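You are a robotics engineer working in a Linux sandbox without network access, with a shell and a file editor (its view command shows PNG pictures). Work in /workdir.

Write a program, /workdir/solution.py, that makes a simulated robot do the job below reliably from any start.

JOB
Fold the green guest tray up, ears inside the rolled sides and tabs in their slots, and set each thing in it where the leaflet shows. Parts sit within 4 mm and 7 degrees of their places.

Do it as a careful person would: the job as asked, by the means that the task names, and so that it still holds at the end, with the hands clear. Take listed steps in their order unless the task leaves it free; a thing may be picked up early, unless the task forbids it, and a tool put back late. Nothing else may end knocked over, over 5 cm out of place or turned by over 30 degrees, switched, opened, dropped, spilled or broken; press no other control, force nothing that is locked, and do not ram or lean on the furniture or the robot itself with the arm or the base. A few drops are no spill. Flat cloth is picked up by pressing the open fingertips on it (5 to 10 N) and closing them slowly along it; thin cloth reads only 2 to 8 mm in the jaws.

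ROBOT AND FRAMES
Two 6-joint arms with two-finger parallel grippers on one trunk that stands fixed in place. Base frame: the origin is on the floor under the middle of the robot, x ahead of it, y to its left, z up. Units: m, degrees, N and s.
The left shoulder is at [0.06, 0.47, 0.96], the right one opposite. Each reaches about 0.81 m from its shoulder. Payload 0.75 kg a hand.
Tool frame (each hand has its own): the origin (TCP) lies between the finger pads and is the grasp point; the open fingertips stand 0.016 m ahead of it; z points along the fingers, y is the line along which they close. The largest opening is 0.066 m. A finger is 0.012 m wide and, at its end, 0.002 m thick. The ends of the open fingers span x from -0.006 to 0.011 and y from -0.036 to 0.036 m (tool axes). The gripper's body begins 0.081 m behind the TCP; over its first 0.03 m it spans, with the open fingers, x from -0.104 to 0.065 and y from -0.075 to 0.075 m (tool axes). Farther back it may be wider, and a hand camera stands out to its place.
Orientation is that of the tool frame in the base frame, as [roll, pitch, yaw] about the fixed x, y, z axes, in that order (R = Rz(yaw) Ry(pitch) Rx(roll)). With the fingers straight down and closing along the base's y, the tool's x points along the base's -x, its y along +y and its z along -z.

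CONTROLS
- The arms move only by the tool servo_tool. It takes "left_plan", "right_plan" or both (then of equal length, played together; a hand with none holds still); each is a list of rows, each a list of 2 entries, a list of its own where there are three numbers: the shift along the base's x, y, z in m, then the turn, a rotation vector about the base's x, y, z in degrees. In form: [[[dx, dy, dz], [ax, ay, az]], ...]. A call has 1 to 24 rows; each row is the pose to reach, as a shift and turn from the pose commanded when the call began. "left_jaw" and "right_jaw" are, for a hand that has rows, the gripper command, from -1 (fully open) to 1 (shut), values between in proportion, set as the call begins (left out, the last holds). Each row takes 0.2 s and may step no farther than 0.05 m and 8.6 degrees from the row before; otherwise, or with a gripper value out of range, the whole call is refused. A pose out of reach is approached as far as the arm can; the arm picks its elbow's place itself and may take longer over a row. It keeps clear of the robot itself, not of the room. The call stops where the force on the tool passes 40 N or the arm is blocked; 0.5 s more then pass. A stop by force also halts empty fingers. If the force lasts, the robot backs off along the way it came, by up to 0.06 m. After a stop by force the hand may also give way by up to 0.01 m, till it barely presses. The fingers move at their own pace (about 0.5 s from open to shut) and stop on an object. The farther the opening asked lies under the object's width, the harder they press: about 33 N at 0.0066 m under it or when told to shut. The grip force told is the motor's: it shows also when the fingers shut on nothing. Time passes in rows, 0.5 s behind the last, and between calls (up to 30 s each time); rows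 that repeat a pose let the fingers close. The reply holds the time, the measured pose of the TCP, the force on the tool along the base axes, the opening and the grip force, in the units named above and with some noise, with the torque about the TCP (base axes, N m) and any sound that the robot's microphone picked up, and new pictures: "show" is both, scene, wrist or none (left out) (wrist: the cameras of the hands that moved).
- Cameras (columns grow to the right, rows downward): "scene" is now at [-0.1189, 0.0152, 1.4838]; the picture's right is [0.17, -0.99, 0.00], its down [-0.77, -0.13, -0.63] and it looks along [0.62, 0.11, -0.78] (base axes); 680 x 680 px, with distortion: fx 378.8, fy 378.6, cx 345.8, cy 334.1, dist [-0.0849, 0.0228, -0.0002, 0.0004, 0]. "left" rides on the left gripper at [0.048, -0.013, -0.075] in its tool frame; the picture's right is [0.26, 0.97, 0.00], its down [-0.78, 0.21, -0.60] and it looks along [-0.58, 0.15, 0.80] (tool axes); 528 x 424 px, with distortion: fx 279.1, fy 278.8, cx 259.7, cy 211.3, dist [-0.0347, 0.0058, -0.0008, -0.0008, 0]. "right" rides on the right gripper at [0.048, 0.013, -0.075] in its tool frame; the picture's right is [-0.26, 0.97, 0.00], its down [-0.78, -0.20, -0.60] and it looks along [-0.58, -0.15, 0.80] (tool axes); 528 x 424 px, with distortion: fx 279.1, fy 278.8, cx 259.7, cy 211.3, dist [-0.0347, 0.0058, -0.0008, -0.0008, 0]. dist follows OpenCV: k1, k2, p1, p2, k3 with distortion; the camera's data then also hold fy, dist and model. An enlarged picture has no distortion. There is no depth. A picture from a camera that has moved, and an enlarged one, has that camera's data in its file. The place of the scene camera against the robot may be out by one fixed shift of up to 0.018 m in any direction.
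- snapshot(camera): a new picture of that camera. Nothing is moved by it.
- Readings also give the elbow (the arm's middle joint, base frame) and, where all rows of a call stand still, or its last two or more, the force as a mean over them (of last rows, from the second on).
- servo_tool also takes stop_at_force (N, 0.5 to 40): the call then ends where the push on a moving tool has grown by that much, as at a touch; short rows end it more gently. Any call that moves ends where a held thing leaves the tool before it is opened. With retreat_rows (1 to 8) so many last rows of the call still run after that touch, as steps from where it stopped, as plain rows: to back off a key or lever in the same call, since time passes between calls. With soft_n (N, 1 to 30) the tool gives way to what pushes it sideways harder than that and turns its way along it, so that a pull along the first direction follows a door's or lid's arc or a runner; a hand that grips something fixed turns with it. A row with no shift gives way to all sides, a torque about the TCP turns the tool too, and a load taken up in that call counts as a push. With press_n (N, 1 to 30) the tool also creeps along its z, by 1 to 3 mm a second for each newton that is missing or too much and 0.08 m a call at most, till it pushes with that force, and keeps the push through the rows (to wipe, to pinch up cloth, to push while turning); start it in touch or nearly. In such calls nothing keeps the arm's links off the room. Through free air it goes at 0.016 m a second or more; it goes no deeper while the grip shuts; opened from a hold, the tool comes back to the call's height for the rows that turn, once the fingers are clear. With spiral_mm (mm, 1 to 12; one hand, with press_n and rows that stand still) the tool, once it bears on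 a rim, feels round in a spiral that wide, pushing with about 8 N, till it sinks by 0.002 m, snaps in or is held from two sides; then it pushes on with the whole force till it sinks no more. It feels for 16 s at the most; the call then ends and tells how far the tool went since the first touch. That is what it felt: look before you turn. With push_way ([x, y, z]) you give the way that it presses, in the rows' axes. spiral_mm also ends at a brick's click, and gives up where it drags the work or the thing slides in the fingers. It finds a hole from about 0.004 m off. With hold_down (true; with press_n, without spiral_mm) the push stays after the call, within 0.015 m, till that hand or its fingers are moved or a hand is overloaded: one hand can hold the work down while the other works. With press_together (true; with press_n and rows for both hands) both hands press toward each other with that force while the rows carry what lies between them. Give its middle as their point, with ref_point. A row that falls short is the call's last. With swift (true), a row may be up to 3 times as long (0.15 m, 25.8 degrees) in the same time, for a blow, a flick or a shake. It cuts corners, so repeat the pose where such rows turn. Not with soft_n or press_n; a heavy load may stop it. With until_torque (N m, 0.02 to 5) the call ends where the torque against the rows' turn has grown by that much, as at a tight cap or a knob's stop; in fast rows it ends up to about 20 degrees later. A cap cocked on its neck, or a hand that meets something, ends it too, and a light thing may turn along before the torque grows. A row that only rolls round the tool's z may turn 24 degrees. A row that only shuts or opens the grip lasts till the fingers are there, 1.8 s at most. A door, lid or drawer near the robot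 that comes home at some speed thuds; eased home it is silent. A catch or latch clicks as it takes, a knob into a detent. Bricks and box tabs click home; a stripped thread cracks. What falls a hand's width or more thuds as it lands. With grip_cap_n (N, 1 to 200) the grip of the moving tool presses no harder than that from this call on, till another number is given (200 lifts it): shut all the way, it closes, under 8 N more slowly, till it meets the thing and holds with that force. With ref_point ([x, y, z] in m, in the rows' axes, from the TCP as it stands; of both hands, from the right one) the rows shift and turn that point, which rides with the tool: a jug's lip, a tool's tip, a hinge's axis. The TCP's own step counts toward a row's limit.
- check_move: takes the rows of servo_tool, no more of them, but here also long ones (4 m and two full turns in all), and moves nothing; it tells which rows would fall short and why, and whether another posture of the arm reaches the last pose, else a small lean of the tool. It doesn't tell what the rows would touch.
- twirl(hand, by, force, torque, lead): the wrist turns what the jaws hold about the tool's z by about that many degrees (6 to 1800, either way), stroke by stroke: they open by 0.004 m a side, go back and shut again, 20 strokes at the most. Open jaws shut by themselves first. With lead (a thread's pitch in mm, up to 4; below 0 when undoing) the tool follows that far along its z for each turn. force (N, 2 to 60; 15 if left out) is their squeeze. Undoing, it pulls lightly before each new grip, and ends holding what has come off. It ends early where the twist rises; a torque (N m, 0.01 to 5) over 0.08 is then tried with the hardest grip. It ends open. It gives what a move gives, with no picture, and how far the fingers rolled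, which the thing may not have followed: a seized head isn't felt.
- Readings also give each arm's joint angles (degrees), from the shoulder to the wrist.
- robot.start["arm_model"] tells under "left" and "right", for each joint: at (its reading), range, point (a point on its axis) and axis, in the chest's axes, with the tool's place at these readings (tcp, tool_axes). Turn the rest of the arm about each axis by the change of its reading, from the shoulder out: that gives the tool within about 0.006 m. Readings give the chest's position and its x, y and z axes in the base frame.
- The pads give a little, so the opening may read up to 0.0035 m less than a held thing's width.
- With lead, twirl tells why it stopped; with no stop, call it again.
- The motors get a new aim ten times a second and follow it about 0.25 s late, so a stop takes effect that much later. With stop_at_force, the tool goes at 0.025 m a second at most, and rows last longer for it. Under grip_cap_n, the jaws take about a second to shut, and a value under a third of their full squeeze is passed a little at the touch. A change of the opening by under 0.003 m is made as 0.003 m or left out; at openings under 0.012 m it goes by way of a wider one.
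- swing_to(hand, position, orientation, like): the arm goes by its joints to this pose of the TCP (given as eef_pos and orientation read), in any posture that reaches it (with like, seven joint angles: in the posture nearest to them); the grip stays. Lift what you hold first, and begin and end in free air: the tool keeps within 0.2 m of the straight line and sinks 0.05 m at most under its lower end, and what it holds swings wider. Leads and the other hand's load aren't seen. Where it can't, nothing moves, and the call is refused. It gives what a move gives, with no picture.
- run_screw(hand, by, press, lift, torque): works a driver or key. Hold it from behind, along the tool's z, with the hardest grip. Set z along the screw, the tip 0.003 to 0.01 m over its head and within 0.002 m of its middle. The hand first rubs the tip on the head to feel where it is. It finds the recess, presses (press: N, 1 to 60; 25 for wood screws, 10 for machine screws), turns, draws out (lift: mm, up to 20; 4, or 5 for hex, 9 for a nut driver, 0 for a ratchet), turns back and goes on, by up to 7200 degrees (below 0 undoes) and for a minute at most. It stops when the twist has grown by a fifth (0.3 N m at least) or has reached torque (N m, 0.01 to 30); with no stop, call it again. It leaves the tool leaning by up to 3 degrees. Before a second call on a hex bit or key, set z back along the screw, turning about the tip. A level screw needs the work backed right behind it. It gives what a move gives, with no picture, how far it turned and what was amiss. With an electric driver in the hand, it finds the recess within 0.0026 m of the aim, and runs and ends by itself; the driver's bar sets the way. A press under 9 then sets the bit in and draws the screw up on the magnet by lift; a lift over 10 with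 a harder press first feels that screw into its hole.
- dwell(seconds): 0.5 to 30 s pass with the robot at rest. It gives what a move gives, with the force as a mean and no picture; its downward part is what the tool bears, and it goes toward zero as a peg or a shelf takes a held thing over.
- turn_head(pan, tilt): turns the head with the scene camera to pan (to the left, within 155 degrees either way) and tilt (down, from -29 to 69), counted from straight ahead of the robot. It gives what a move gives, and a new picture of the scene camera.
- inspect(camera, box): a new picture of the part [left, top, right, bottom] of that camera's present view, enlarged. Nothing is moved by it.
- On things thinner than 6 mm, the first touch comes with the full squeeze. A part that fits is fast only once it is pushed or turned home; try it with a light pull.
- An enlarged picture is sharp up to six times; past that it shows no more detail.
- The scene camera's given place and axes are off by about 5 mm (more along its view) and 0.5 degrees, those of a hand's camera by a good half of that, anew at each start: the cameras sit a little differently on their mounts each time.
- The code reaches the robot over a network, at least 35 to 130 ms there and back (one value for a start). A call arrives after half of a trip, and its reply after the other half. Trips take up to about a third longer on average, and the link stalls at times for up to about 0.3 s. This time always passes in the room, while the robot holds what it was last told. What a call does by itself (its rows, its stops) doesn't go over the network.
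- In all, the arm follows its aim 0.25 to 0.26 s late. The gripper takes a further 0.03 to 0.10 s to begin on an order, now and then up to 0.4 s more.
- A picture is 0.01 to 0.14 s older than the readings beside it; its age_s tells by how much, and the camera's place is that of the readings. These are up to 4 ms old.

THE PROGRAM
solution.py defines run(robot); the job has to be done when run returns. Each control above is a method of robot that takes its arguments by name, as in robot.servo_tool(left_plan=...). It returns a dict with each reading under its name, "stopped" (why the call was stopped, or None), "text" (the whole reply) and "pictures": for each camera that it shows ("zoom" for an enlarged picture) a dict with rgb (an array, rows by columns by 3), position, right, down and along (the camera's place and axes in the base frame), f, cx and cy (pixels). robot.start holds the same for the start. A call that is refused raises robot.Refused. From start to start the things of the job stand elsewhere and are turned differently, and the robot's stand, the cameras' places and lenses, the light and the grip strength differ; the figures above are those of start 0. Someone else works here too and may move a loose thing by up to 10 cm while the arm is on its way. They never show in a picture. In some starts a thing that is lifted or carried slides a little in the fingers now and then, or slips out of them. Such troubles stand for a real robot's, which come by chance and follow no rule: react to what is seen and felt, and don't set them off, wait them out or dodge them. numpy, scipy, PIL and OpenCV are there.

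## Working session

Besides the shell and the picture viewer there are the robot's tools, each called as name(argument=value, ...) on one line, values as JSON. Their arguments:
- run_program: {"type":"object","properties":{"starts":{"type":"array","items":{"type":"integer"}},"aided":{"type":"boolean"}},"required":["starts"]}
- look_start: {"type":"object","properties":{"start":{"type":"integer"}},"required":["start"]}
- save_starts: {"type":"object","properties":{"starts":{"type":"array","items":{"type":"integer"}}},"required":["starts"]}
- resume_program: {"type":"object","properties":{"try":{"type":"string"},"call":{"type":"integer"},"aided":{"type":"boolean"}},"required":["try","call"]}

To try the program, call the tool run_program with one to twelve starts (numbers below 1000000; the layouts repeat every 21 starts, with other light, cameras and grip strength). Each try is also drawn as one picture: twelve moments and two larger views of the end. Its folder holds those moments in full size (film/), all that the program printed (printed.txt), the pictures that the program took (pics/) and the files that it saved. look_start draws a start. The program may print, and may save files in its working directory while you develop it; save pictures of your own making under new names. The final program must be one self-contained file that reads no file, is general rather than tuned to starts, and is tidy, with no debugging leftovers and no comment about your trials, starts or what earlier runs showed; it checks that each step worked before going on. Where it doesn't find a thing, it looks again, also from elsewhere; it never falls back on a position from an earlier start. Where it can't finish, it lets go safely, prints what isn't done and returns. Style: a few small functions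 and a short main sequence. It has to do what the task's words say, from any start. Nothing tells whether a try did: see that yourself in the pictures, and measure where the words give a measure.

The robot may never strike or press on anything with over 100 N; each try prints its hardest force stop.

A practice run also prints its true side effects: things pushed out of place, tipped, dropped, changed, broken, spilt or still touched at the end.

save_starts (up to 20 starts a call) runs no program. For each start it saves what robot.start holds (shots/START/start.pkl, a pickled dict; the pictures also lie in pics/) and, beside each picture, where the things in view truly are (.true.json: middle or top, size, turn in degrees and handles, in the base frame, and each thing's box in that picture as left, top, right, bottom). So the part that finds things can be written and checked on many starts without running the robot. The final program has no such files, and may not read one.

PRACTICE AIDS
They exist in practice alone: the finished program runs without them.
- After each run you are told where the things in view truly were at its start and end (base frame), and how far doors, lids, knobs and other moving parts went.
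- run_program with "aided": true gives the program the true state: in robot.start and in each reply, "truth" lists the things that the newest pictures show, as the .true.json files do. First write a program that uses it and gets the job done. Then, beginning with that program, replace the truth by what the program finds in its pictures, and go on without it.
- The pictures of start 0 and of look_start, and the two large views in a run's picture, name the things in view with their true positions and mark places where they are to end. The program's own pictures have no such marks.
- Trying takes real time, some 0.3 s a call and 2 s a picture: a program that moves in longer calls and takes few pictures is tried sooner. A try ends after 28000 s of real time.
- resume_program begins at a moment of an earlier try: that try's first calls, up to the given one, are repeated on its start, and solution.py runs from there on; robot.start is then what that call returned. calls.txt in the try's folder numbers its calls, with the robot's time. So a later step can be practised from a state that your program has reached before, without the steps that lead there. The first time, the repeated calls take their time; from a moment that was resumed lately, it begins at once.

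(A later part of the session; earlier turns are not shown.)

```bash
cd /workdir && cat src/40_calib.py src/50_things.py src/55_room.py src/60_plan.py src/65_bench.py
```

```text
# ---------------------------------------------------------------- calibration

SCENE_SPREAD = [10, 10, 10, 0.6, 0.6, 0.6]
HAND_SPREAD = [2, 1, 1, 4, 2.5, 2.5,        # joints
               5, 3, 2, 0.4, 0.4, 0.1,      # foot of the arm
               3, 3, 3, 0.4, 0.4, 0.4]      # mount of the camera
VIEWPOINTS = [(-90, 120, 120, 5, 90, 180), (-130, 40, 120, 20, 90, 170), (-110, 60, 120, 35, 110, 150),
              (-120, 150, 110, 15, 20, 200), (-40, 190, 150, 10, 180, 135), (-60, 170, 110, 20, 90, 90),
              (30, 260, 130, 0, 90, 90), (-20, 130, 120, 30, 130, 45)]


def finger_outline():
    """The edges of the open fingertips that the hand's camera sees."""
    near, far = np.array([7.8, 33.75, 0.7]), np.array([-2.3, 33.2, 0.7])
    edges = ((near - 0.5 * Y, far, Z - Y), (near, near + [3.9, 9.6, -20], X + Z / 2), (far, far + [-7, 1.9, -20], -Y))
    parts = np.linspace(0.1, 0.9, 8)[:, None]
    outline = joined((start + parts * (end - start), [unit(end - start)] * 8, [unit(outward)] * 8)
                     for start, end, outward in edges)
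    return joined([outline, [part * [1, -1, 1] for part in outline]])


def finger_sight(views):
    """What stays dark in all views of a hand is its fingers."""
    darkness = np.clip(150 - np.percentile([view.rgb.max(2) for view in views], 85, axis=0), 0, 100)
    view = copy(views[0])
    return view, borders(view, darkness.astype(np.float32), darkness > 60), finger_outline()


def photograph_blank(rig, tray, hand):
    """Readings and views of one hand from several places over the blank."""
    shots = []
    for x, y, z, lean, toward, azimuth in VIEWPOINTS:
        step = Step(frame([x, y, z], pointing(lean, toward, azimuth)), WIDEST)
        pose = step.moved(tray.pose @ mirror(1, hand.side)).pose
        while np.linalg.norm(shoulder_to_wrist(hand.side, pose)) > 585:
            pose[:2, 3] -= 10 * unit(shoulder_to_wrist(hand.side, pose)[:2])
        rig.travel(hand, Step(pose, WIDEST, exact=len(shots) % 3 == 0))
        shots.append((rig.hand_view(hand), hand.reading))
    rig.park(hand)
    return shots


def calibrate(rig, tray, scene, shots):
    """Find the errors of the joints and cameras from pictures of the flat blank."""
    def model(numbers):
        cameras, fingers = [scene.stated @ nudge(numbers[3:9])], []
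        for hand, (offsets, foot, mount) in zip(rig.hands, numbers[9:].reshape(2, 3, 6)):
            shoulder = frame(SHOULDER * [1, hand.side, 1])
            hand.offsets, hand.mount_error = offsets, nudge(mount)
            hand.foot_error = shoulder @ nudge(foot) @ inverse(shoulder)
            cameras += [hand.camera(reading, view.stated) for view, reading in shots[hand]]
            fingers.append((cameras[-1], hand.pose_at(shots[hand][-1][1] + offsets)))
        return [(camera, flat_pose(*numbers[:3])) for camera in cameras] + fingers

    views = [scene] + [view for hand in rig.hands for view, _ in shots[hand]]
    fingers = [finger_sight([view for view, _ in shots[hand]]) for hand in rig.hands]
    prior, spread = np.r_[tray.pose[:2, 3], yaw_of(tray.pose), np.zeros(42)], np.r_[30, 30, 5, SCENE_SPREAD, HAND_SPREAD * 2]
    numbers = prior
    for slack, extra, gates in ((25, [], (60, 40, 28, 18, 12)), (6, fingers, (12, 12, 7, 4, 2.5, 2, 2))):
        sights = [card_sight(view, tray, slack) for view in views] + extra
        numbers, shares = fit(model, sights, prior, spread, gates, numbers)
        tray.pose = flat_pose(*numbers[:3])
    rig.scene_error = scene.pose @ inverse(scene.stated)
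    for hand in rig.hands:
        hand.aim = hand.joints
    return np.median(shares) > 0.7 and shares[0] > 0.7


# ---------------------------------------------------------------- the things for the tray

COMPASS = np.array([[cos(angle), sin(angle)] for angle in range(0, 360, 9)])
CAP_WIDTH, TIN_LABEL, GOLD = 20.0, 37.0, (30, 58, 0.33)


@dataclass(eq=False)
class Thing:
    """A thing to put in: its size, its look and the place that the leaflet gives it in the tray."""
    name: str
    size: tuple                 # length, width, height
    hues: tuple                 # lowest and highest hue and least saturation; None for the tin
    place: tuple
    pose: np.ndarray = None     # middle of its foot, x along its length

    @property
    def round(self):
        return self.size[0] == self.size[1]

    @property
    def bottle(self):
        return self.size[2] > WALL

    def turned_like(self, pose, other):
        """Of the poses that look the same as one, that which is turned most like another."""
        off = 0 if self.round else wrap(yaw_of(pose) - yaw_of(other), 180)
        return frame(pose[:3, 3], turn(Z, yaw_of(other) + off))

    def foot(self):
        """Points round its foot, in its own frame."""
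        reach = np.abs(COMPASS).max(1, keepdims=True) if not self.round else 1
        return np.c_[COMPASS / reach * self.size[:2] / 2, np.zeros(len(COMPASS))]

    def parts(self):
        """Points that span each convex part of what is looked for, in the thing's frame."""
        def drum(width, *heights):
            return np.vstack([np.c_[width / 2 * COMPASS, [height] * len(COMPASS)] for height in heights])

        length, width, height = self.size
        if self.bottle:
            return [np.vstack([drum(width, 1, 50), drum(CAP_WIDTH, 56)]), drum(CAP_WIDTH, 56, height)]
        if self.round:
            return [drum(TIN_LABEL, height)]
        return [np.array(list(product((-length / 2, length / 2), (-width / 2, width / 2), (0, height))))]


def leaflet_things():
    return [Thing("lip balm tin", (43, 43, 20), None, (26, -55)),
            Thing("hand lotion", (31, 31, 72), (15, 40, 0.45), (28, 0)),
            Thing("mouthwash", (31, 31, 72), (185, 220, 0.25), (28, 55)),
            Thing("cotton pad box", (50, 42, 24), (-45, 6, 0.09), (-26, -42)),
            Thing("guest soap", (54, 38, 22), (39, 72, 0.3), (-26, 42))]


def coloured(view, lowest, highest, saturation):
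    """Mask of a range of hues, with the light's own colour taken out."""
    smooth = cv2.GaussianBlur(view.rgb, (0, 0), 0.8)
    neutral = smooth[np.ptp(smooth, axis=2) < 0.25 * smooth.max(2) + 1]
    white = np.median(neutral[neutral.sum(1) >= np.percentile(neutral.sum(1), 60)], 0)
    hue, colourful, value = cv2.split(cv2.cvtColor(smooth / white, cv2.COLOR_RGB2HSV))
    return opened(((hue - lowest) % 360 < highest - lowest) & (colourful > saturation) & (value > 0.15), 2)


def silhouette(view, thing, pose):
    parts = [apply(pose, part) for part in thing.parts()]
    return view.paint([part[cv2.convexHull(np.float32(view.project(part)), returnPoints=False).ravel()] for part in parts])


def align(view, thing, signs, pose, reach):
    """Shift a pose till the outline parts the thing's colour (+1) from the rest (-1); and how well it does."""
    middle = apply(pose, thing.parts()[0].mean(0))
    per_mm = view.focal[0] / ((middle - view.eye) @ view.pose[:3, 2])
    half, far = int(55 * per_mm), int(reach * per_mm) + 1
    column, row = np.round(view.project(middle)).astype(int)

    def cut(image, half):
        shift = np.float32([[1, 0, half - column], [0, 1, half - row]])
        return cv2.warpAffine(image.astype(np.float32), shift, (2 * half + 1,) * 2, flags=cv2.INTER_NEAREST)

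    shape = cut(silhouette(view, thing, pose), half)
    rim_weights = cv2.GaussianBlur(shape, (0, 0), 1.2 * per_mm) - cv2.GaussianBlur(shape, (0, 0), 2 * per_mm)
    plain = rim_weights * (cut(signs, half) != 0)
    scores = cv2.matchTemplate(cut(signs, half + far), plain, cv2.TM_CCORR)
    scores /= max(np.abs(plain).sum(), 0.6 * np.abs(rim_weights).sum(), 1)
    peaks = ndimage.label(scores >= scores.max() - 0.05)[0]
    peak = peaks == peaks.flat[scores.argmax()]
    shift = np.average(pixels_of(peak), 0, scores[peak] - scores.max() + 0.051) - far
    return scores.max(), frame(view.on_level(view.project(middle) + shift, middle[2]) - middle) @ pose


def spot(view, thing, blind, middle, spread):
    """How plainly a thing shows within a spread round a point, and its pose there or None."""
    per_mm = view.focal[0] / ((middle - view.eye) @ view.pose[:3, 2])
    if thing.hues:
        own = coloured(view, *thing.hues)
    else:
        light = cv2.GaussianBlur(view.rgb.min(2), (0, 0), 0.7)
        own = opened(light > cv2.GaussianBlur(light, (0, 0), 2.5 * per_mm) * 1.02, 2)
    whole = own | coloured(view, *GOLD) if thing.bottle else own
    signs, found = (2 * whole - 1) * ~blind, [(0.4, None)]
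    for blob in blobs(own & ~blind, (250 if thing.hues else 100) * per_mm**2):
        x, y, _ = view.on_level(pixels_of(blob).mean(0), thing.parts()[0][:, 2].mean())
        if any(abs([x, y] - middle[:2]) > spread) or np.ptp(pixels_of(blob), axis=0).max() > 130 * per_mm:
            continue
        best = 0, flat_pose(x, y, 0)
        for reach, turns in ((22, range(0, 180, 8)), (8, range(-6, 7, 2)), (2, np.arange(-2, 2.1, 0.5))):
            poses = [best[1] @ flat_pose(0, 0, yaw) for yaw in ([0] if thing.round else turns)]
            best = max((align(view, thing, signs, pose, reach) for pose in poses), key=lambda result: result[0])
        found.append(best)
    return max(found, key=lambda result: result[0])


# ---------------------------------------------------------------- the surroundings

def on_grid(view, image, xs, ys, height):
    """An image as it lies on a level plane, with a row for each x."""
    return view.sample(image.astype(np.float32), view.project(np.dstack(np.meshgrid(xs, ys, height, indexing="ij"))))


def table_edge(view, middle):
    """The x at which the table's bright top ends in front."""
    xs, ys = middle[0] - np.arange(30, 280, 0.5), middle[1] + np.arange(-200, 200, 4)
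    light = on_grid(view, view.rgb.mean(2), xs, ys, 0)
    bare = on_grid(view, grown(green(view), 3), xs, ys, 0) == 0
    fall = np.percentile((1 - light[8:] / (light[:-8] + 1)) * bare[8:] * bare[:-8], 60, axis=1)
    if fall.max() < 0.12:
        raise Setback("the table's edge does not show")
    first = np.argmax(fall > 0.12)
    peak = slice(max(first - 4, 0), first + 14)
    return np.average(xs[4:-4][peak], weights=np.maximum(fall[peak] - 0.08, 0)) + 1


def board_edge(view, middle, edge):
    """The y at which the wooden board of the next workplace begins."""
    ys = middle[1] + np.arange(150, 600, 1.0)
    wood = on_grid(view, coloured(view, 25, 48, 0.22), edge + np.arange(20, 240, 2.0), ys, 0).mean(0) > 0.7
    return ys[np.argmax(wood)] if wood.any() else ys[-1]


def leaflet_pose(view, tray):
    """Middle of the leaflet's foot, from its first and its last drawing, which are dark green."""
    drawings = coloured(view, 95, 180, 0.25) & ~grown(view.paint(tray.polygons()), 3)
    middles = sorted(((pixels.min(0) + pixels.max(0)) / 2 for pixels in map(pixels_of, blobs(drawings, 1200))), key=sum)
    if len(middles) < 2:
        raise Setback("the leaflet does not show")
    first, last = view.on_level(middles[0], 218), view.on_level(middles[-1], 43)
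    way = first - last
    return flat_pose(*last[:2], np.degrees(np.arctan2(way[1], way[0])) - 83.1) @ frame([-14, 121, 0])


# ---------------------------------------------------------------- room for the hands

@dataclass
class Box:
    """Something to keep clear of: a box in a frame of its own, widened all round by a radius."""
    low: tuple
    high: tuple
    pose: np.ndarray = field(default_factory=frame)
    radius: float = 0.0

    def distance(self, points):
        local = apply(inverse(self.pose), points)
        x, y, z = np.maximum(self.low - local, local - self.high).T
        aside = np.hypot(np.maximum(x, 0), np.maximum(y, 0)) + np.minimum(np.maximum(x, y), 0) - self.radius
        return (np.hypot(np.maximum(aside, 0), np.maximum(z, 0)) + np.minimum(np.maximum(aside, z), 0)).min()


def hull(near, far, depths, spacing):
    """Points on a solid that has a rectangle (x, y, x, y) at each of two depths."""
    near, far = np.r_[near, depths[0]], np.r_[far, depths[1]]
    size = np.r_[np.maximum(near[2:4] - near[:2], far[2:4] - far[:2]), abs(depths[1] - depths[0])]
    grid = np.array(list(product(*(np.linspace(0, 1, int(length / spacing) + 2) for length in size))))
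    grid = grid[(grid % 1 == 0).any(1)]
    sections = near + grid[:, 2:] * (far - near)
    return np.c_[sections[:, :2] + grid[:, :2] * (sections[:, 2:4] - sections[:, :2]), sections[:, 4]]


FINGER = np.vstack([hull((-3, 0, 8, 2), (-28, 6, 28, 26), (0, -66), 7),
                    hull((-22, 7, 22, 27), (-22, 7, 22, 27), (-66, -86), 12)])
BODY = np.vstack([hull(section, section, depths, spacing) for section, depths, spacing in (
    ((-22, -76, 26, 76), (-86, -114), 10), ((26, -25, 65, 25), (-82, -106), 10), ((-122, -24, -66, 24), (-108, -156), 14),
    ((-66, -20, -20, 20), (-128, -148), 14), ((-44, -30, 26, 30), (-114, -246), 20))])
JOINT_LOW, JOINT_HIGH = np.array([-150, -20, 0, -160, 14, -162]), np.array([150, 79, 170, 160, 122, 162])
ENOUGH, SNUG, TOO_TIGHT = 8.0, 2.0, -8.0


def hand_points(step):
    finger = FINGER + step.jaws / 2 * Y
    return apply(step.pose, np.vstack([BODY, finger, finger * [1, -1, 1]]))


class OtherHand:
    """The hand that stands still, as something to keep clear of."""

    def __init__(self, step):
        self.points = cKDTree(hand_points(step))

    def distance(self, points):
        return min(self.points.query(points, distance_upper_bound=30)[0].min(), 30) - 7


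def margin(side, steps, obstacles, touchable):
    """The least room, in mm or degrees, to the arm's limits and the obstacles; fingers may meet the touchable."""
    least = ENOUGH
    for step in steps:
        joints = solve(side, step.pose)
        least = min(least, 602 - np.linalg.norm(shoulder_to_wrist(side, step.pose)),
                    *(joints - JOINT_LOW), *(JOINT_HIGH - joints))
    if least <= TOO_TIGHT:
        return least
    points = np.array([hand_points(step) for step in steps])
    whole, body = points.reshape(-1, 3), points[:, :len(BODY)].reshape(-1, 3)
    return min([least] + [box.distance(whole) for box in obstacles] + [box.distance(body) for box in touchable])


def roomiest(options, room, enough=ENOUGH):
    """The first option that leaves enough room, or else the one that leaves the most; and that room."""
    best = None, -np.inf
    for option in options:
        best = max(best, (option, room(option)), key=lambda result: result[1])
        if best[1] >= enough:
            break
    return best


# ---------------------------------------------------------------- the workplace

@dataclass
class Move:
    room: float
    side: int
    steps: list


@dataclass
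class Bench:
    """What is known of the workplace."""
    rig: Rig
    tray: Tray
    things: list
    edge: float                 # x of the table's front edge
    board: float                # y at which the next workplace begins
    leaflet: np.ndarray
    right_end: float            # y down to which the table is known to reach
    place: np.ndarray = None    # where the tray is folded

    def fixtures(self):
        leaning = frame(axes=turn(Y, 21))
        return [Box((-400, -700, -200), (175, 700, 90)), Box((0, -210, 0), (150, 210, 320), self.leaflet @ leaning),
                Box((0, 55, 0), (5, 600, 340), frame([self.edge + 270, self.board, 0]) @ leaning),
                Box((self.edge + 8, self.board, -50), (self.edge + 400, self.board + 700, 10)),
                Box((self.edge + 90, self.board + 6, 0), (self.edge + 300, self.board + 700, 47)),
                Box((self.edge + 40, self.board + 18, 0), (self.edge + 400, self.board + 700, 35)),
                Box((self.edge + 395, -900, -50), (self.edge + 600, 900, 900))]

    def obstacles(self, but=None, padding=0):
        return self.fixtures() + [box for thing in self.things if thing is not but for box in boxes_of(thing, padding)]

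    def table(self):
        return Box((self.edge, -900, -50), (900, 900, 0))

    def panels(self, padding):
        return [Box(panel.corners.min(0) - padding * Z, panel.corners.max(0) + padding * Z, self.tray.pose @ self.tray.placed(name))
                for name, panel in PANELS.items()]

    def sides(self):
        """Both sides, that on which the tray lies first."""
        return (LEFT, RIGHT) if self.tray.pose[1, 3] > 0 else (RIGHT, LEFT)

    def hand(self, side):
        return self.rig.hands[side == RIGHT]

    def choose(self, side, options, beside=()):
        """The move for one hand that has room. Moves are lists of steps in the tray's frame."""
        obstacles = self.obstacles(padding=-TOO_TIGHT) + [OtherHand(step.moved(self.tray.pose)) for step in beside]
        touchable = self.panels(1) + [self.table()]
        steps, room = roomiest(options, lambda steps: margin(side, moved(steps, self.tray.pose), obstacles, touchable), SNUG)
        return Move(room, side, steps)

    def choose_pair(self, holds, works, sides):
        """A hold for one hand and a move beside it for the other, which is on one of the sides."""
        def pairs():
            for side in sides:
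                for steps in holds(-side):
                    hold = self.choose(-side, [steps])
                    yield hold, self.choose(side, works(side), steps[-1:]) if hold.room > TOO_TIGHT else hold

        return roomiest(pairs(), lambda pair: min(move.room for move in pair), SNUG)[0]

    def make(self, move):
        """Go to the start of a move, check on the tray from there and make the move."""
        if move.room <= TOO_TIGHT:
            raise Setback("there is no room for the hand")
        self.rig.travel(self.hand(move.side), move.steps[0].moved(self.tray.pose))
        self.check_tray(self.hand(move.side))
        self.go(move.side, move.steps)

    def make_pair(self, holds, works, sides):
        hold, work = self.choose_pair(holds, works, sides)
        self.make(hold)
        self.make(work)
        self.go(hold.side, let_go(hold.steps[-1]))

    def go(self, side, steps):
        self.rig.follow(self.hand(side), moved(steps, self.tray.pose))


def boxes_of(thing, padding):
    length, width, height = thing.size
    if not thing.round:
        return [Box((-length / 2, -width / 2, 0), (length / 2, width / 2, height + padding), thing.pose, padding)]
    drums = [(width, 56), (CAP_WIDTH, height)] if thing.bottle else [(width, height)]
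    return [Box(ZERO, (0, 0, top + padding), thing.pose, across / 2 + padding) for across, top in drums]
```

```bash
cd /workdir && cat src/70_fold.py src/75_steps.py src/80_carry.py src/85_order.py
```

```text
# ---------------------------------------------------------------- folding moves
# A move is worked out at a site: x points outward from a crease, y along it, z up.

SET_TIME = 8.0              # a crease that is held bent this long springs back less
WALL_TORQUE = 125.0         # N mm at which the crease of a long wall gives


def wall_site(face, side):
    return mirror(face, side) @ frame([HALF_WIDTH, 0, CARD / 2])


def end_site(side):
    return mirror(1, side) @ flat_pose(0, HALF_LENGTH, 90, CARD / 2)


def arc(angle, radius, along=0.0):
    return np.array([radius * cos(angle), along, radius * sin(angle)])


def tilted(tilt, lean):
    """Axes of a hand that closes across a crease, its body tilted outward and leaning along it."""
    return turn(Y, tilt) @ turn(X, -lean) @ np.array([Y, X, -Z]).T


def touching(point, axes, jaws, spot=(3, 0, 0), **how):
    """Step that brings a spot of the hand to a point."""
    return Step(frame(point - axes @ spot, axes), jaws, **how)


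def backed(step, distance, **how):
    return replace(step, pose=step.pose @ frame(-distance * Z), **how)


def raised(step, height, **how):
    return replace(step, pose=frame(height * Z) @ step.pose, **how)


def moved(steps, pose):
    return [step.moved(pose) for step in steps]


def hold_down(side, x, y, lean, force, tilt=0, jaws=0):
    """Press the fingertips on the card."""
    down = touching([x, y, CARD], tilted(tilt, lean), jaws, (8, 0, 0))
    steps = [raised(down, 90), raised(down, 7, exact=True),
             replace(down, force=-3 * Z, pace=3), replace(down, force=-force * Z)]
    return moved(steps, mirror(1, side))


def let_go(step):
    """Take the hand off what it presses on or pinches."""
    eased = replace(step, force=ZERO, holding=False, exact=False)
    if step.holding:
        return [eased, replace(eased, jaws=30), backed(eased, 70, jaws=30)]
    return [eased, raised(eased, 90)]


def pinch(angle, along, lean):
    """Take a long wall between the fingers."""
    there = touching(arc(angle, 22, along), tilted(90 - angle, lean), 30)
    shut = replace(there, jaws=0, holding=True)
    return [backed(there, 70), backed(there, 25, exact=True), replace(there, exact=True), shut, shut]


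def sweep_wall(start, along, tilt, lean):
    """Lift a long wall by its edge with the outer finger and bend it far over, so that it stays up."""
    axes = tilted(tilt, lean)
    depth = min(12, WIDEST * sin(tilt) - 3.5)

    def at(angle, point, **how):
        return touching(point, axes, WIDEST, (3, WIDEST / 2, np.interp(angle, [50, 75], [-depth, 0])), **how)

    edge, off = arc(start, WALL, along), (6 + depth * sin(tilt)) * X
    steps = [at(0, edge + off + 75 * Z), at(0, edge + off + 20 * Z, exact=True), at(0, edge + off, exact=True)]
    for angle in (4, 10, 20, 30, 40, 50, 60, 75, 90, 105, 120, 132, 143):
        radius, early = np.interp(angle, [45, 75], [WALL, 32]), np.interp(angle, [30, 60], [1, 0])
        spring = WALL_TORQUE * min((angle - start) / (0.75 * start + 12), 1) / radius
        if angle > start + 3:
            steps.append(at(angle, arc(angle, radius, along), force=arc(angle + 90, spring) - 1.2 * early * X, pace=5))
    steps[-1].wait = SET_TIME
    steps += [at(90, arc(angle, 32, along), pace=10) for angle in (120, 100, 80, 60, 50)]
    return steps + [at(90, np.array([35, along, 75]))]


def comb_ear(lean):
    """Comb the ear of an upright wall inward with the inner finger, and bend it on against the wall."""
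    def at(inward, beyond, jaws, height=18, **how):
        return touching([-inward, EAR_CREASE + beyond, height], tilted(6, lean), jaws, **how)

    return [at(-48, 30, 46, 90), at(-48, 30, 46, exact=True),
            at(-15, 30, 46, pace=6), at(1, 19, 46, pace=6), at(8, 0, 46, pace=6),
            at(15, -10, 36, pace=4), at(15, -24, 36, pace=4), at(11, -24, 24), at(5, -24, 12), at(7, -20, 22), at(7, -20, 22, 90, pace=10)]


def keep_upright(wall, along, lean):
    """Hold the tray by a long wall and keep that wall upright."""
    steps = pinch(wall, along, lean)
    for angle in np.linspace(wall, 90, 4):
        steps.append(touching(arc(angle, 22, along), tilted(90 - angle, lean), 0, force=-7 * Z, holding=True))
    return steps


def astride(outward, height, jaws, **how):
    """Step with a finger on either side of an end wall."""
    return touching([outward, 0, height], tilted(0, 0), jaws, pace=3, **how)


def roll_flap(outer, inner, tilt):
    """Stand an end flap up with the inner finger and roll it over and down, given the slopes of its two panels."""
    def at(point, tilt, jaws=42, depth=0, pace=6, **how):
        return touching(point, tilted(tilt, 0), jaws, (3, -jaws / 2 - depth / 2, -depth), pace=pace, **how)

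    if inner < 100:
        start, first = (outer + inner) / 2, 90
        steps = [at(arc(start, END_FLAP) + 9 * X, tilt, 0, 12, 20, exact=True)]
        for part in np.linspace(0, 1, 9):
            angle, late = start + part * (80 - start), max(2 * part - 1, 0)
            steps.append(at(arc(angle, END_FLAP - 11 * late), tilt, 42 * late, 12 * (1 - late), force=arc(angle + 120, 1 - late / 2)))
    else:   # it has been rolled before and has sprung back: the outer finger brings the outer panel up
        first = 180
        steps = [at(arc(outer, 44) + arc(min(inner, 170) - 30, 32), tilt, pace=20, exact=True),
                 at([44 * cos(outer) - 26, 0, 49], tilt), at([-34, 0, 49], tilt, force=-X)]
    for angle in range(first, 211, 15):
        steps.append(at([-2, 0, 44] + arc(angle, 27), tilt * max(0, 170 - angle) / 80, force=arc(angle + 90, 1)))
    return [raised(steps[0], 50, exact=False)] + steps + [astride(-5, 22, 36), astride(-6, 11, 32)]


def press_home():
    """Pinch a rolled end together and let the fingers slide down it, which draws its tabs into their slots."""
    sliding = astride(-2.5, 6, 0, force=-12 * Z, squeeze=8)
    return [astride(-4, 11, 22), astride(-2.5, 11, 0), raised(sliding, 5), sliding, sliding, astride(-2.5, 6, 0), astride(-3, 8, 26)]


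# ---------------------------------------------------------------- folding steps

LEANS = (25, 18, 32, 10, 39)
OVERHANG = 9.0


def slide(bench, goal):
    """Drag the flat blank toward a pose under the fingertips."""
    def stroke(side, lean):
        press = hold_down(side, 0, 20, lean, 5, jaws=WIDEST)
        pull = 2.3 * way[:3, 3] / max(np.linalg.norm(way[:3, 3]), abs(yaw_of(way)) * 0.6)
        drag = replace(press[-1].moved(way), force=pull - 5 * Z, pace=7)
        return press + [replace(press[-1], force=drag.force), drag, drag] + let_go(drag)

    way, side = inverse(bench.tray.pose) @ goal, bench.sides()[0]
    bench.make(bench.choose(side, (stroke(side, lean) for lean in (15, 25, 5, 35))))


def shift(bench, goal):
    """Take the tray by a long wall that stands, and move it to a pose, or by a quarter turn toward it."""
    def moving(side, face, along, lean):
        grip = moved(pinch(bench.tray.angles["wall", face], along, lean), wall_site(face, side))
        path = [grip[-1].moved(flat_pose(*way[:2, 3] * part, yaw * part, 2.5)) for part in np.linspace(0, 1, 8)]
        down = raised(path[-1], -2.5, exact=True)
        return grip + [replace(step, pace=8) for step in path] + [down] + let_go(down)

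    way = inverse(bench.tray.pose) @ goal
    yaw = np.clip(yaw_of(way), -95, 95)
    faces = [face for face in (FRONT, BACK) if bench.tray.angles["wall", face] > STANDING]
    moves = (bench.choose(side, (moving(side, *option) for option in product(faces, (0, 40), (10, 0, 20, 30, -10))))
             for side in bench.sides())
    bench.make(roomiest(moves, lambda move: move.room, SNUG)[0])


def fold_wall(bench, face):
    start, jaws = bench.tray.angles["wall", face], 26 if bench.tray.angles["wall", -face] > STANDING else 48
    bench.make_pair(lambda side: (hold_down(side, face * (4 - jaws / 2), y, lean, 14, jaws=jaws) for y, lean in product((50, 70, 85), (32, 25, 39))),
                    lambda side: (moved(sweep_wall(start, along, tilt, lean), wall_site(face, side))
                                  for tilt, along, lean in product((19, 14, 9), (0, 20, 45), LEANS)), bench.sides())


def crease_back_wall(bench):
    """Tip the tray up against its back wall, which then stands off the table enough for a fingertip."""
    def tipping(side, along, lean):
        grip = moved(pinch(bench.tray.angles["wall", FRONT], along, lean), wall_site(FRONT, side))
        crease, tip, axes = np.array([HALF_WIDTH, 0, CARD / 2]), grip[-1].pose[:3, 3], grip[-1].pose[:3, :3]
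        return grip + [replace(grip[-1], pose=frame(apply(swing(crease, Y, angle), tip), turn(Y, max(angle - 8, 0)) @ axes),
                               wait=SET_TIME * (angle == 55)) for angle in np.r_[2:56:2, 55, 51:14:-3]]

    hold, tip = bench.choose_pair(
        lambda side: (hold_down(side, 76, along, lean, 7, tilt) for tilt, along, lean in product((20, 15), (50, 70), LEANS)),
        lambda side: (tipping(side, *option) for option in product((40, 55), LEANS)), bench.sides())
    bench.make(hold)
    bench.make(tip)
    bench.go(hold.side, let_go(hold.steps[-1]))
    bench.go(tip.side, tip.steps[10:3:-1] + let_go(tip.steps[4]))


def wall_holds(bench, faces):
    """For either hand, the ways to keep one of these long walls upright."""
    return lambda side: (moved(keep_upright(bench.tray.angles["wall", face], along, lean), wall_site(face, side))
                         for face, along, lean in product(faces, (55, 75), (22, 14, 30, 6)))


def fold_ear(bench, face, side):
    bench.make_pair(wall_holds(bench, [face]),
                    lambda side: (moved(comb_ear(lean), wall_site(face, side)) for lean in (12, 20, 4, 28)), [side])


def crease_end(bench, side):
    """Tip the tray up against an end flap, which then stands off the table."""
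    def tipping(top, face, along, lean):
        grip = moved(keep_upright(bench.tray.angles["wall", face], along, lean), wall_site(face, side))
        crease = np.array([0, HALF_LENGTH * side, CARD / 2])
        path = [replace(grip[-1].moved(frame(-75 * side * (1 - cos(angle)) * Y) @ swing(crease, X, -side * angle)),
                        force=-Z, wait=SET_TIME * (angle == top)) for angle in np.r_[2:top + 1:2, top - 3:0:-3, 0]]
        return grip + path + let_go(grip[-1])

    bench.make(bench.choose(side, (tipping(*way) for way in product((70, 62, 54), (FRONT, BACK), (0, 20, 45), (0, 8, -10, 16)))))


def roll_end(bench, side):
    """Roll an end flap over the ears and press it till its tabs click."""
    angles, site = bench.tray.angles, end_site(side)
    hold, roll = bench.choose_pair(
        wall_holds(bench, sorted((FRONT, BACK), key=lambda face: angles["wall", face])),
        lambda side: (moved(roll_flap(angles["outer", side], bench.tray.rolled(side), tilt) + press_home(), site)
                      for tilt in (26, 18, 10)), [side])
    bench.make(hold)
    bench.rig.clicks = 0
    bench.make(roll)
    for _ in range(2):
        if not bench.rig.clicks:
            bench.go(side, moved(press_home(), site))
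    bench.tray.clicked = bench.tray.clicked | {side} if bench.rig.clicks else bench.tray.clicked - {side}
    for move in (roll, hold):
        bench.go(move.side, let_go(move.steps[-1]))


# ---------------------------------------------------------------- carrying things

def grips(thing):
    """Ways to hold a thing, in its own frame. The grips of one list leave it sitting alike in the hand."""
    height = 43 if thing.bottle else 9
    groups = [(thing.size[0], range(0, 360, 15))] if thing.round else [(thing.size[0], (90, 270)), (thing.size[1], (0, 180))]
    for lean, (width, azimuths) in product((0, 10, -10, 20, -20, 28, -28, 35, -35, 42), groups):
        yield [touching([0, 0, height], pointing(lean, azimuth, azimuth), width) for azimuth in azimuths]


def taking(grip, play):
    """Steps that bring the hand down round a thing, with so much play between the fingers, and lift it."""
    around, shut = replace(grip, jaws=min(grip.jaws + play, WIDEST)), replace(grip, jaws=grip.jaws - 6, holding=True)
    return [raised(around, 90), raised(around, 32, exact=True), replace(around, pace=8, exact=True),
            shut, shut, raised(shut, 20, pace=8), raised(shut, 90)]


def setting(grip):
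    """Steps that set a held thing down and leave it."""
    shut, loose = replace(grip, jaws=grip.jaws - 6, holding=True), replace(grip, jaws=grip.jaws + 8)
    return [raised(shut, 90), raised(shut, 48, exact=True), raised(shut, 6, pace=8, exact=True),
            replace(shut, pace=2, force=-0.5 * Z), loose, loose, raised(loose, 35, pace=7), raised(loose, 90)]


@dataclass
class Carry:
    """A hand with its steps to take a thing and to set it down at a goal, and the room that they leave."""
    room: float
    hand: Hand = None
    takes: list = None
    sets: list = None
    goal: np.ndarray = None


def plan_carry(bench, thing, start, goal):
    obstacles, table = bench.obstacles(thing) + bench.panels(1), [bench.table()]

    def plans():
        yield Carry(-999)
        for alike, hand in product(grips(thing), bench.rig.hands):
            def room(steps):
                return margin(hand.side, steps[:3] + steps[-4:], obstacles, table)

            takes, to_take = roomiest((taking(grip.moved(start), play) for play in (24, 14, 10) for grip in alike), room)
            if to_take >= 0:
                sets, to_set = roomiest((setting(grip.moved(goal)) for grip in alike), room)
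                yield Carry(min(to_take, to_set + 4), hand, takes, sets, goal)

    return roomiest(plans(), lambda plan: plan.room)[0]


def carry(bench, thing, plan):
    rig, hand = bench.rig, plan.hand
    rig.travel(hand, plan.takes[0])
    rig.follow(hand, moved(plan.takes, bench.check_thing(hand, thing)))
    if abs(hand.opening - plan.takes[-1].jaws - 5) > 4:
        raise Setback(f"the {thing.name} is not in the hand")
    rig.travel(hand, plan.sets[0])
    rig.follow(hand, moved(plan.sets, bench.check_tray(hand)))
    thing.pose = plan.goal
# ---------------------------------------------------------------- making room

def gap_to_blank(pose, points):
    return min(Box((-x, -y, -99), (x, y, 99), pose).distance(points) for x, y in ((98.2, 155.2), (56.4, 196)))


def route(bench, place):
    """The poses that the tray has yet to go through: flat, it first has to hang its front wall over the table's edge."""
    overhanging = flat_pose(bench.edge - OVERHANG + HALF_WIDTH + WALL, place[1, 3], 0)
    return [bench.tray.pose] + [overhanging] * int(bench.tray.angles["wall", FRONT] < STANDING) + [place]


def hindrance(bench, thing, pose, place):
    """How far a thing at a pose reaches into the room needed to bring the tray to a place and fold it there."""
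    foot, poses = apply(pose, thing.foot()), route(bench, place)
    lacking = [3 - gap_to_blank(blend(start, end, part), foot) for start, end in zip(poses, poses[1:]) for part in np.linspace(0, 1, 7)]
    lacking.append((58 if thing.bottle else 14) - gap_to_blank(place, foot))
    lacking.append(-Box((0, -170, -99), (170, 170, 99), place).distance(foot) * thing.bottle)
    return max(0, *lacking)


def folding_place(bench):
    """Where both hands reach the tray and little is in the way."""
    def cost(place):
        depths = {thing: hindrance(bench, thing, thing.pose, place) for thing in bench.things}
        return abs(place[1, 3]) / 4 + sum(30 + depth * (not thing.bottle) for thing, depth in depths.items() if depth)

    x = np.clip(385, bench.edge + 66, bench.edge + 112)
    return min((flat_pose(x, y, 0) for y in range(-60, 61, 5) if y + 238 <= bench.board), key=cost)


def free_spots(bench, thing, near):
    """Poses on the table, those near a point first, at which a thing would stand clear of everything."""
    grid = product(np.arange(40, 350, 10) + bench.edge, np.arange(bench.right_end, bench.board, 10))
    obstacles = bench.obstacles(thing) + bench.panels(1)
    for x, y in sorted(grid, key=lambda spot: np.linalg.norm(spot - near[:2])):
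        pose = flat_pose(x, y, yaw_of(thing.pose))
        if min(box.distance(apply(pose, thing.foot()) + 10 * Z) for box in obstacles) > 14:
            yield pose


def put_aside(bench, thing, near, suits):
    """Carry a thing to a free spot that suits."""
    spots = islice(filter(suits, free_spots(bench, thing, near)), 40)
    plan, room = roomiest((plan_carry(bench, thing, thing.pose, spot) for spot in spots), lambda plan: plan.room, 3)
    if room < 0:
        raise Setback(f"there is no spot for the {thing.name}")
    carry(bench, thing, plan)


def in_place(pose, place, distance, angle):
    return (apart(pose, place) < [distance, angle]).all()


# ---------------------------------------------------------------- the job

def next_fold(tray):
    """The step of the folding that is due, with its arguments; None when the tray is finished."""
    angles = tray.angles
    if angles["wall", FRONT] > STANDING and angles["wall", BACK] < 9:
        return crease_back_wall,
    for face, least in ((FRONT, STANDING), (BACK, UPRIGHT), (FRONT, UPRIGHT)):
        if angles["wall", face] < least and max(angles["ear", face, LEFT], angles["ear", face, RIGHT]) < 20:
            return fold_wall, face
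    sides = [side for side in (LEFT, RIGHT) if not tray.locked(side)]
    for side, face in product(sides, (FRONT, BACK)):
        if angles["ear", face, side] < 70:
            return fold_ear, face, side
    for side in sides:
        if angles["outer", side] < 22:
            return crease_end, side
    return (roll_end, sides[0]) if sides else None


def fold_further(bench):
    """Do one more thing toward a folded tray; False if it is finished."""
    step = next_fold(bench.tray)
    if not step:
        return False
    flat, goal = bench.tray.angles["wall", FRONT] < STANDING, route(bench, bench.place)[1]
    x, y, _ = np.abs(goal - bench.tray.pose)[:3, 3]
    hindering = [thing for thing in bench.things if hindrance(bench, thing, thing.pose, bench.place) > 4]
    if hindering:
        thing = max(hindering, key=lambda thing: thing.pose[0, 3])
        put_aside(bench, thing, thing.pose[:3, 3], lambda spot: not hindrance(bench, thing, spot, bench.place))
    elif flat and (x > 3 or y > 12 or abs(yaw_of(bench.tray.pose)) > 3):
        slide(bench, goal)
    elif not flat and not in_place(bench.tray.pose, goal, 12, 5):
        shift(bench, goal)
    else:
        step[0](bench, *step[1:])
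    return True


def fill_further(bench):
    """Bring the next thing to its place in the tray; False if all are there."""
    for thing in bench.things:
        goal = bench.tray.pose @ flat_pose(*thing.place, 90, CARD)
        if in_place(thing.turned_like(thing.pose, goal), goal, 2.5, 4):
            continue
        plan = plan_carry(bench, thing, thing.pose, goal)
        if plan.room >= 0:
            carry(bench, thing, plan)
        else:
            near = (thing.pose[:3, 3] + goal[:3, 3]) / 2
            put_aside(bench, thing, near, lambda spot: plan_carry(bench, thing, spot, goal).room > 3)
        return True
    return False


def survey(rig):
    """Calibrate on the flat blank and take stock of the workplace."""
    for hand in rig.hands:
        rig.park(hand)
    tray = Tray(np.eye(4))
    roughly_place(rig.turn_head(0, 52), tray)
    scene = rig.zoom(tray.pose[:3, 3], 480)
    if not calibrate(rig, tray, scene, {hand: photograph_blank(rig, tray, hand) for hand in rig.hands}):
        raise Setback("the pictures of the blank do not agree")
    middle = tray.pose[:3, 3]
    wide = rig.zoom(middle + 30 * X, 860)
    edge = table_edge(wide, middle)
    bench = Bench(rig, tray, leaflet_things(), edge, board_edge(wide, middle, edge), leaflet_pose(wide, tray), middle[1] - 300)
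    rig.back = edge + 230
    bench.look()
    bench.right_end = min(thing.pose[1, 3] for thing in bench.things) - 8
    bench.place = folding_place(bench)
    return bench
```

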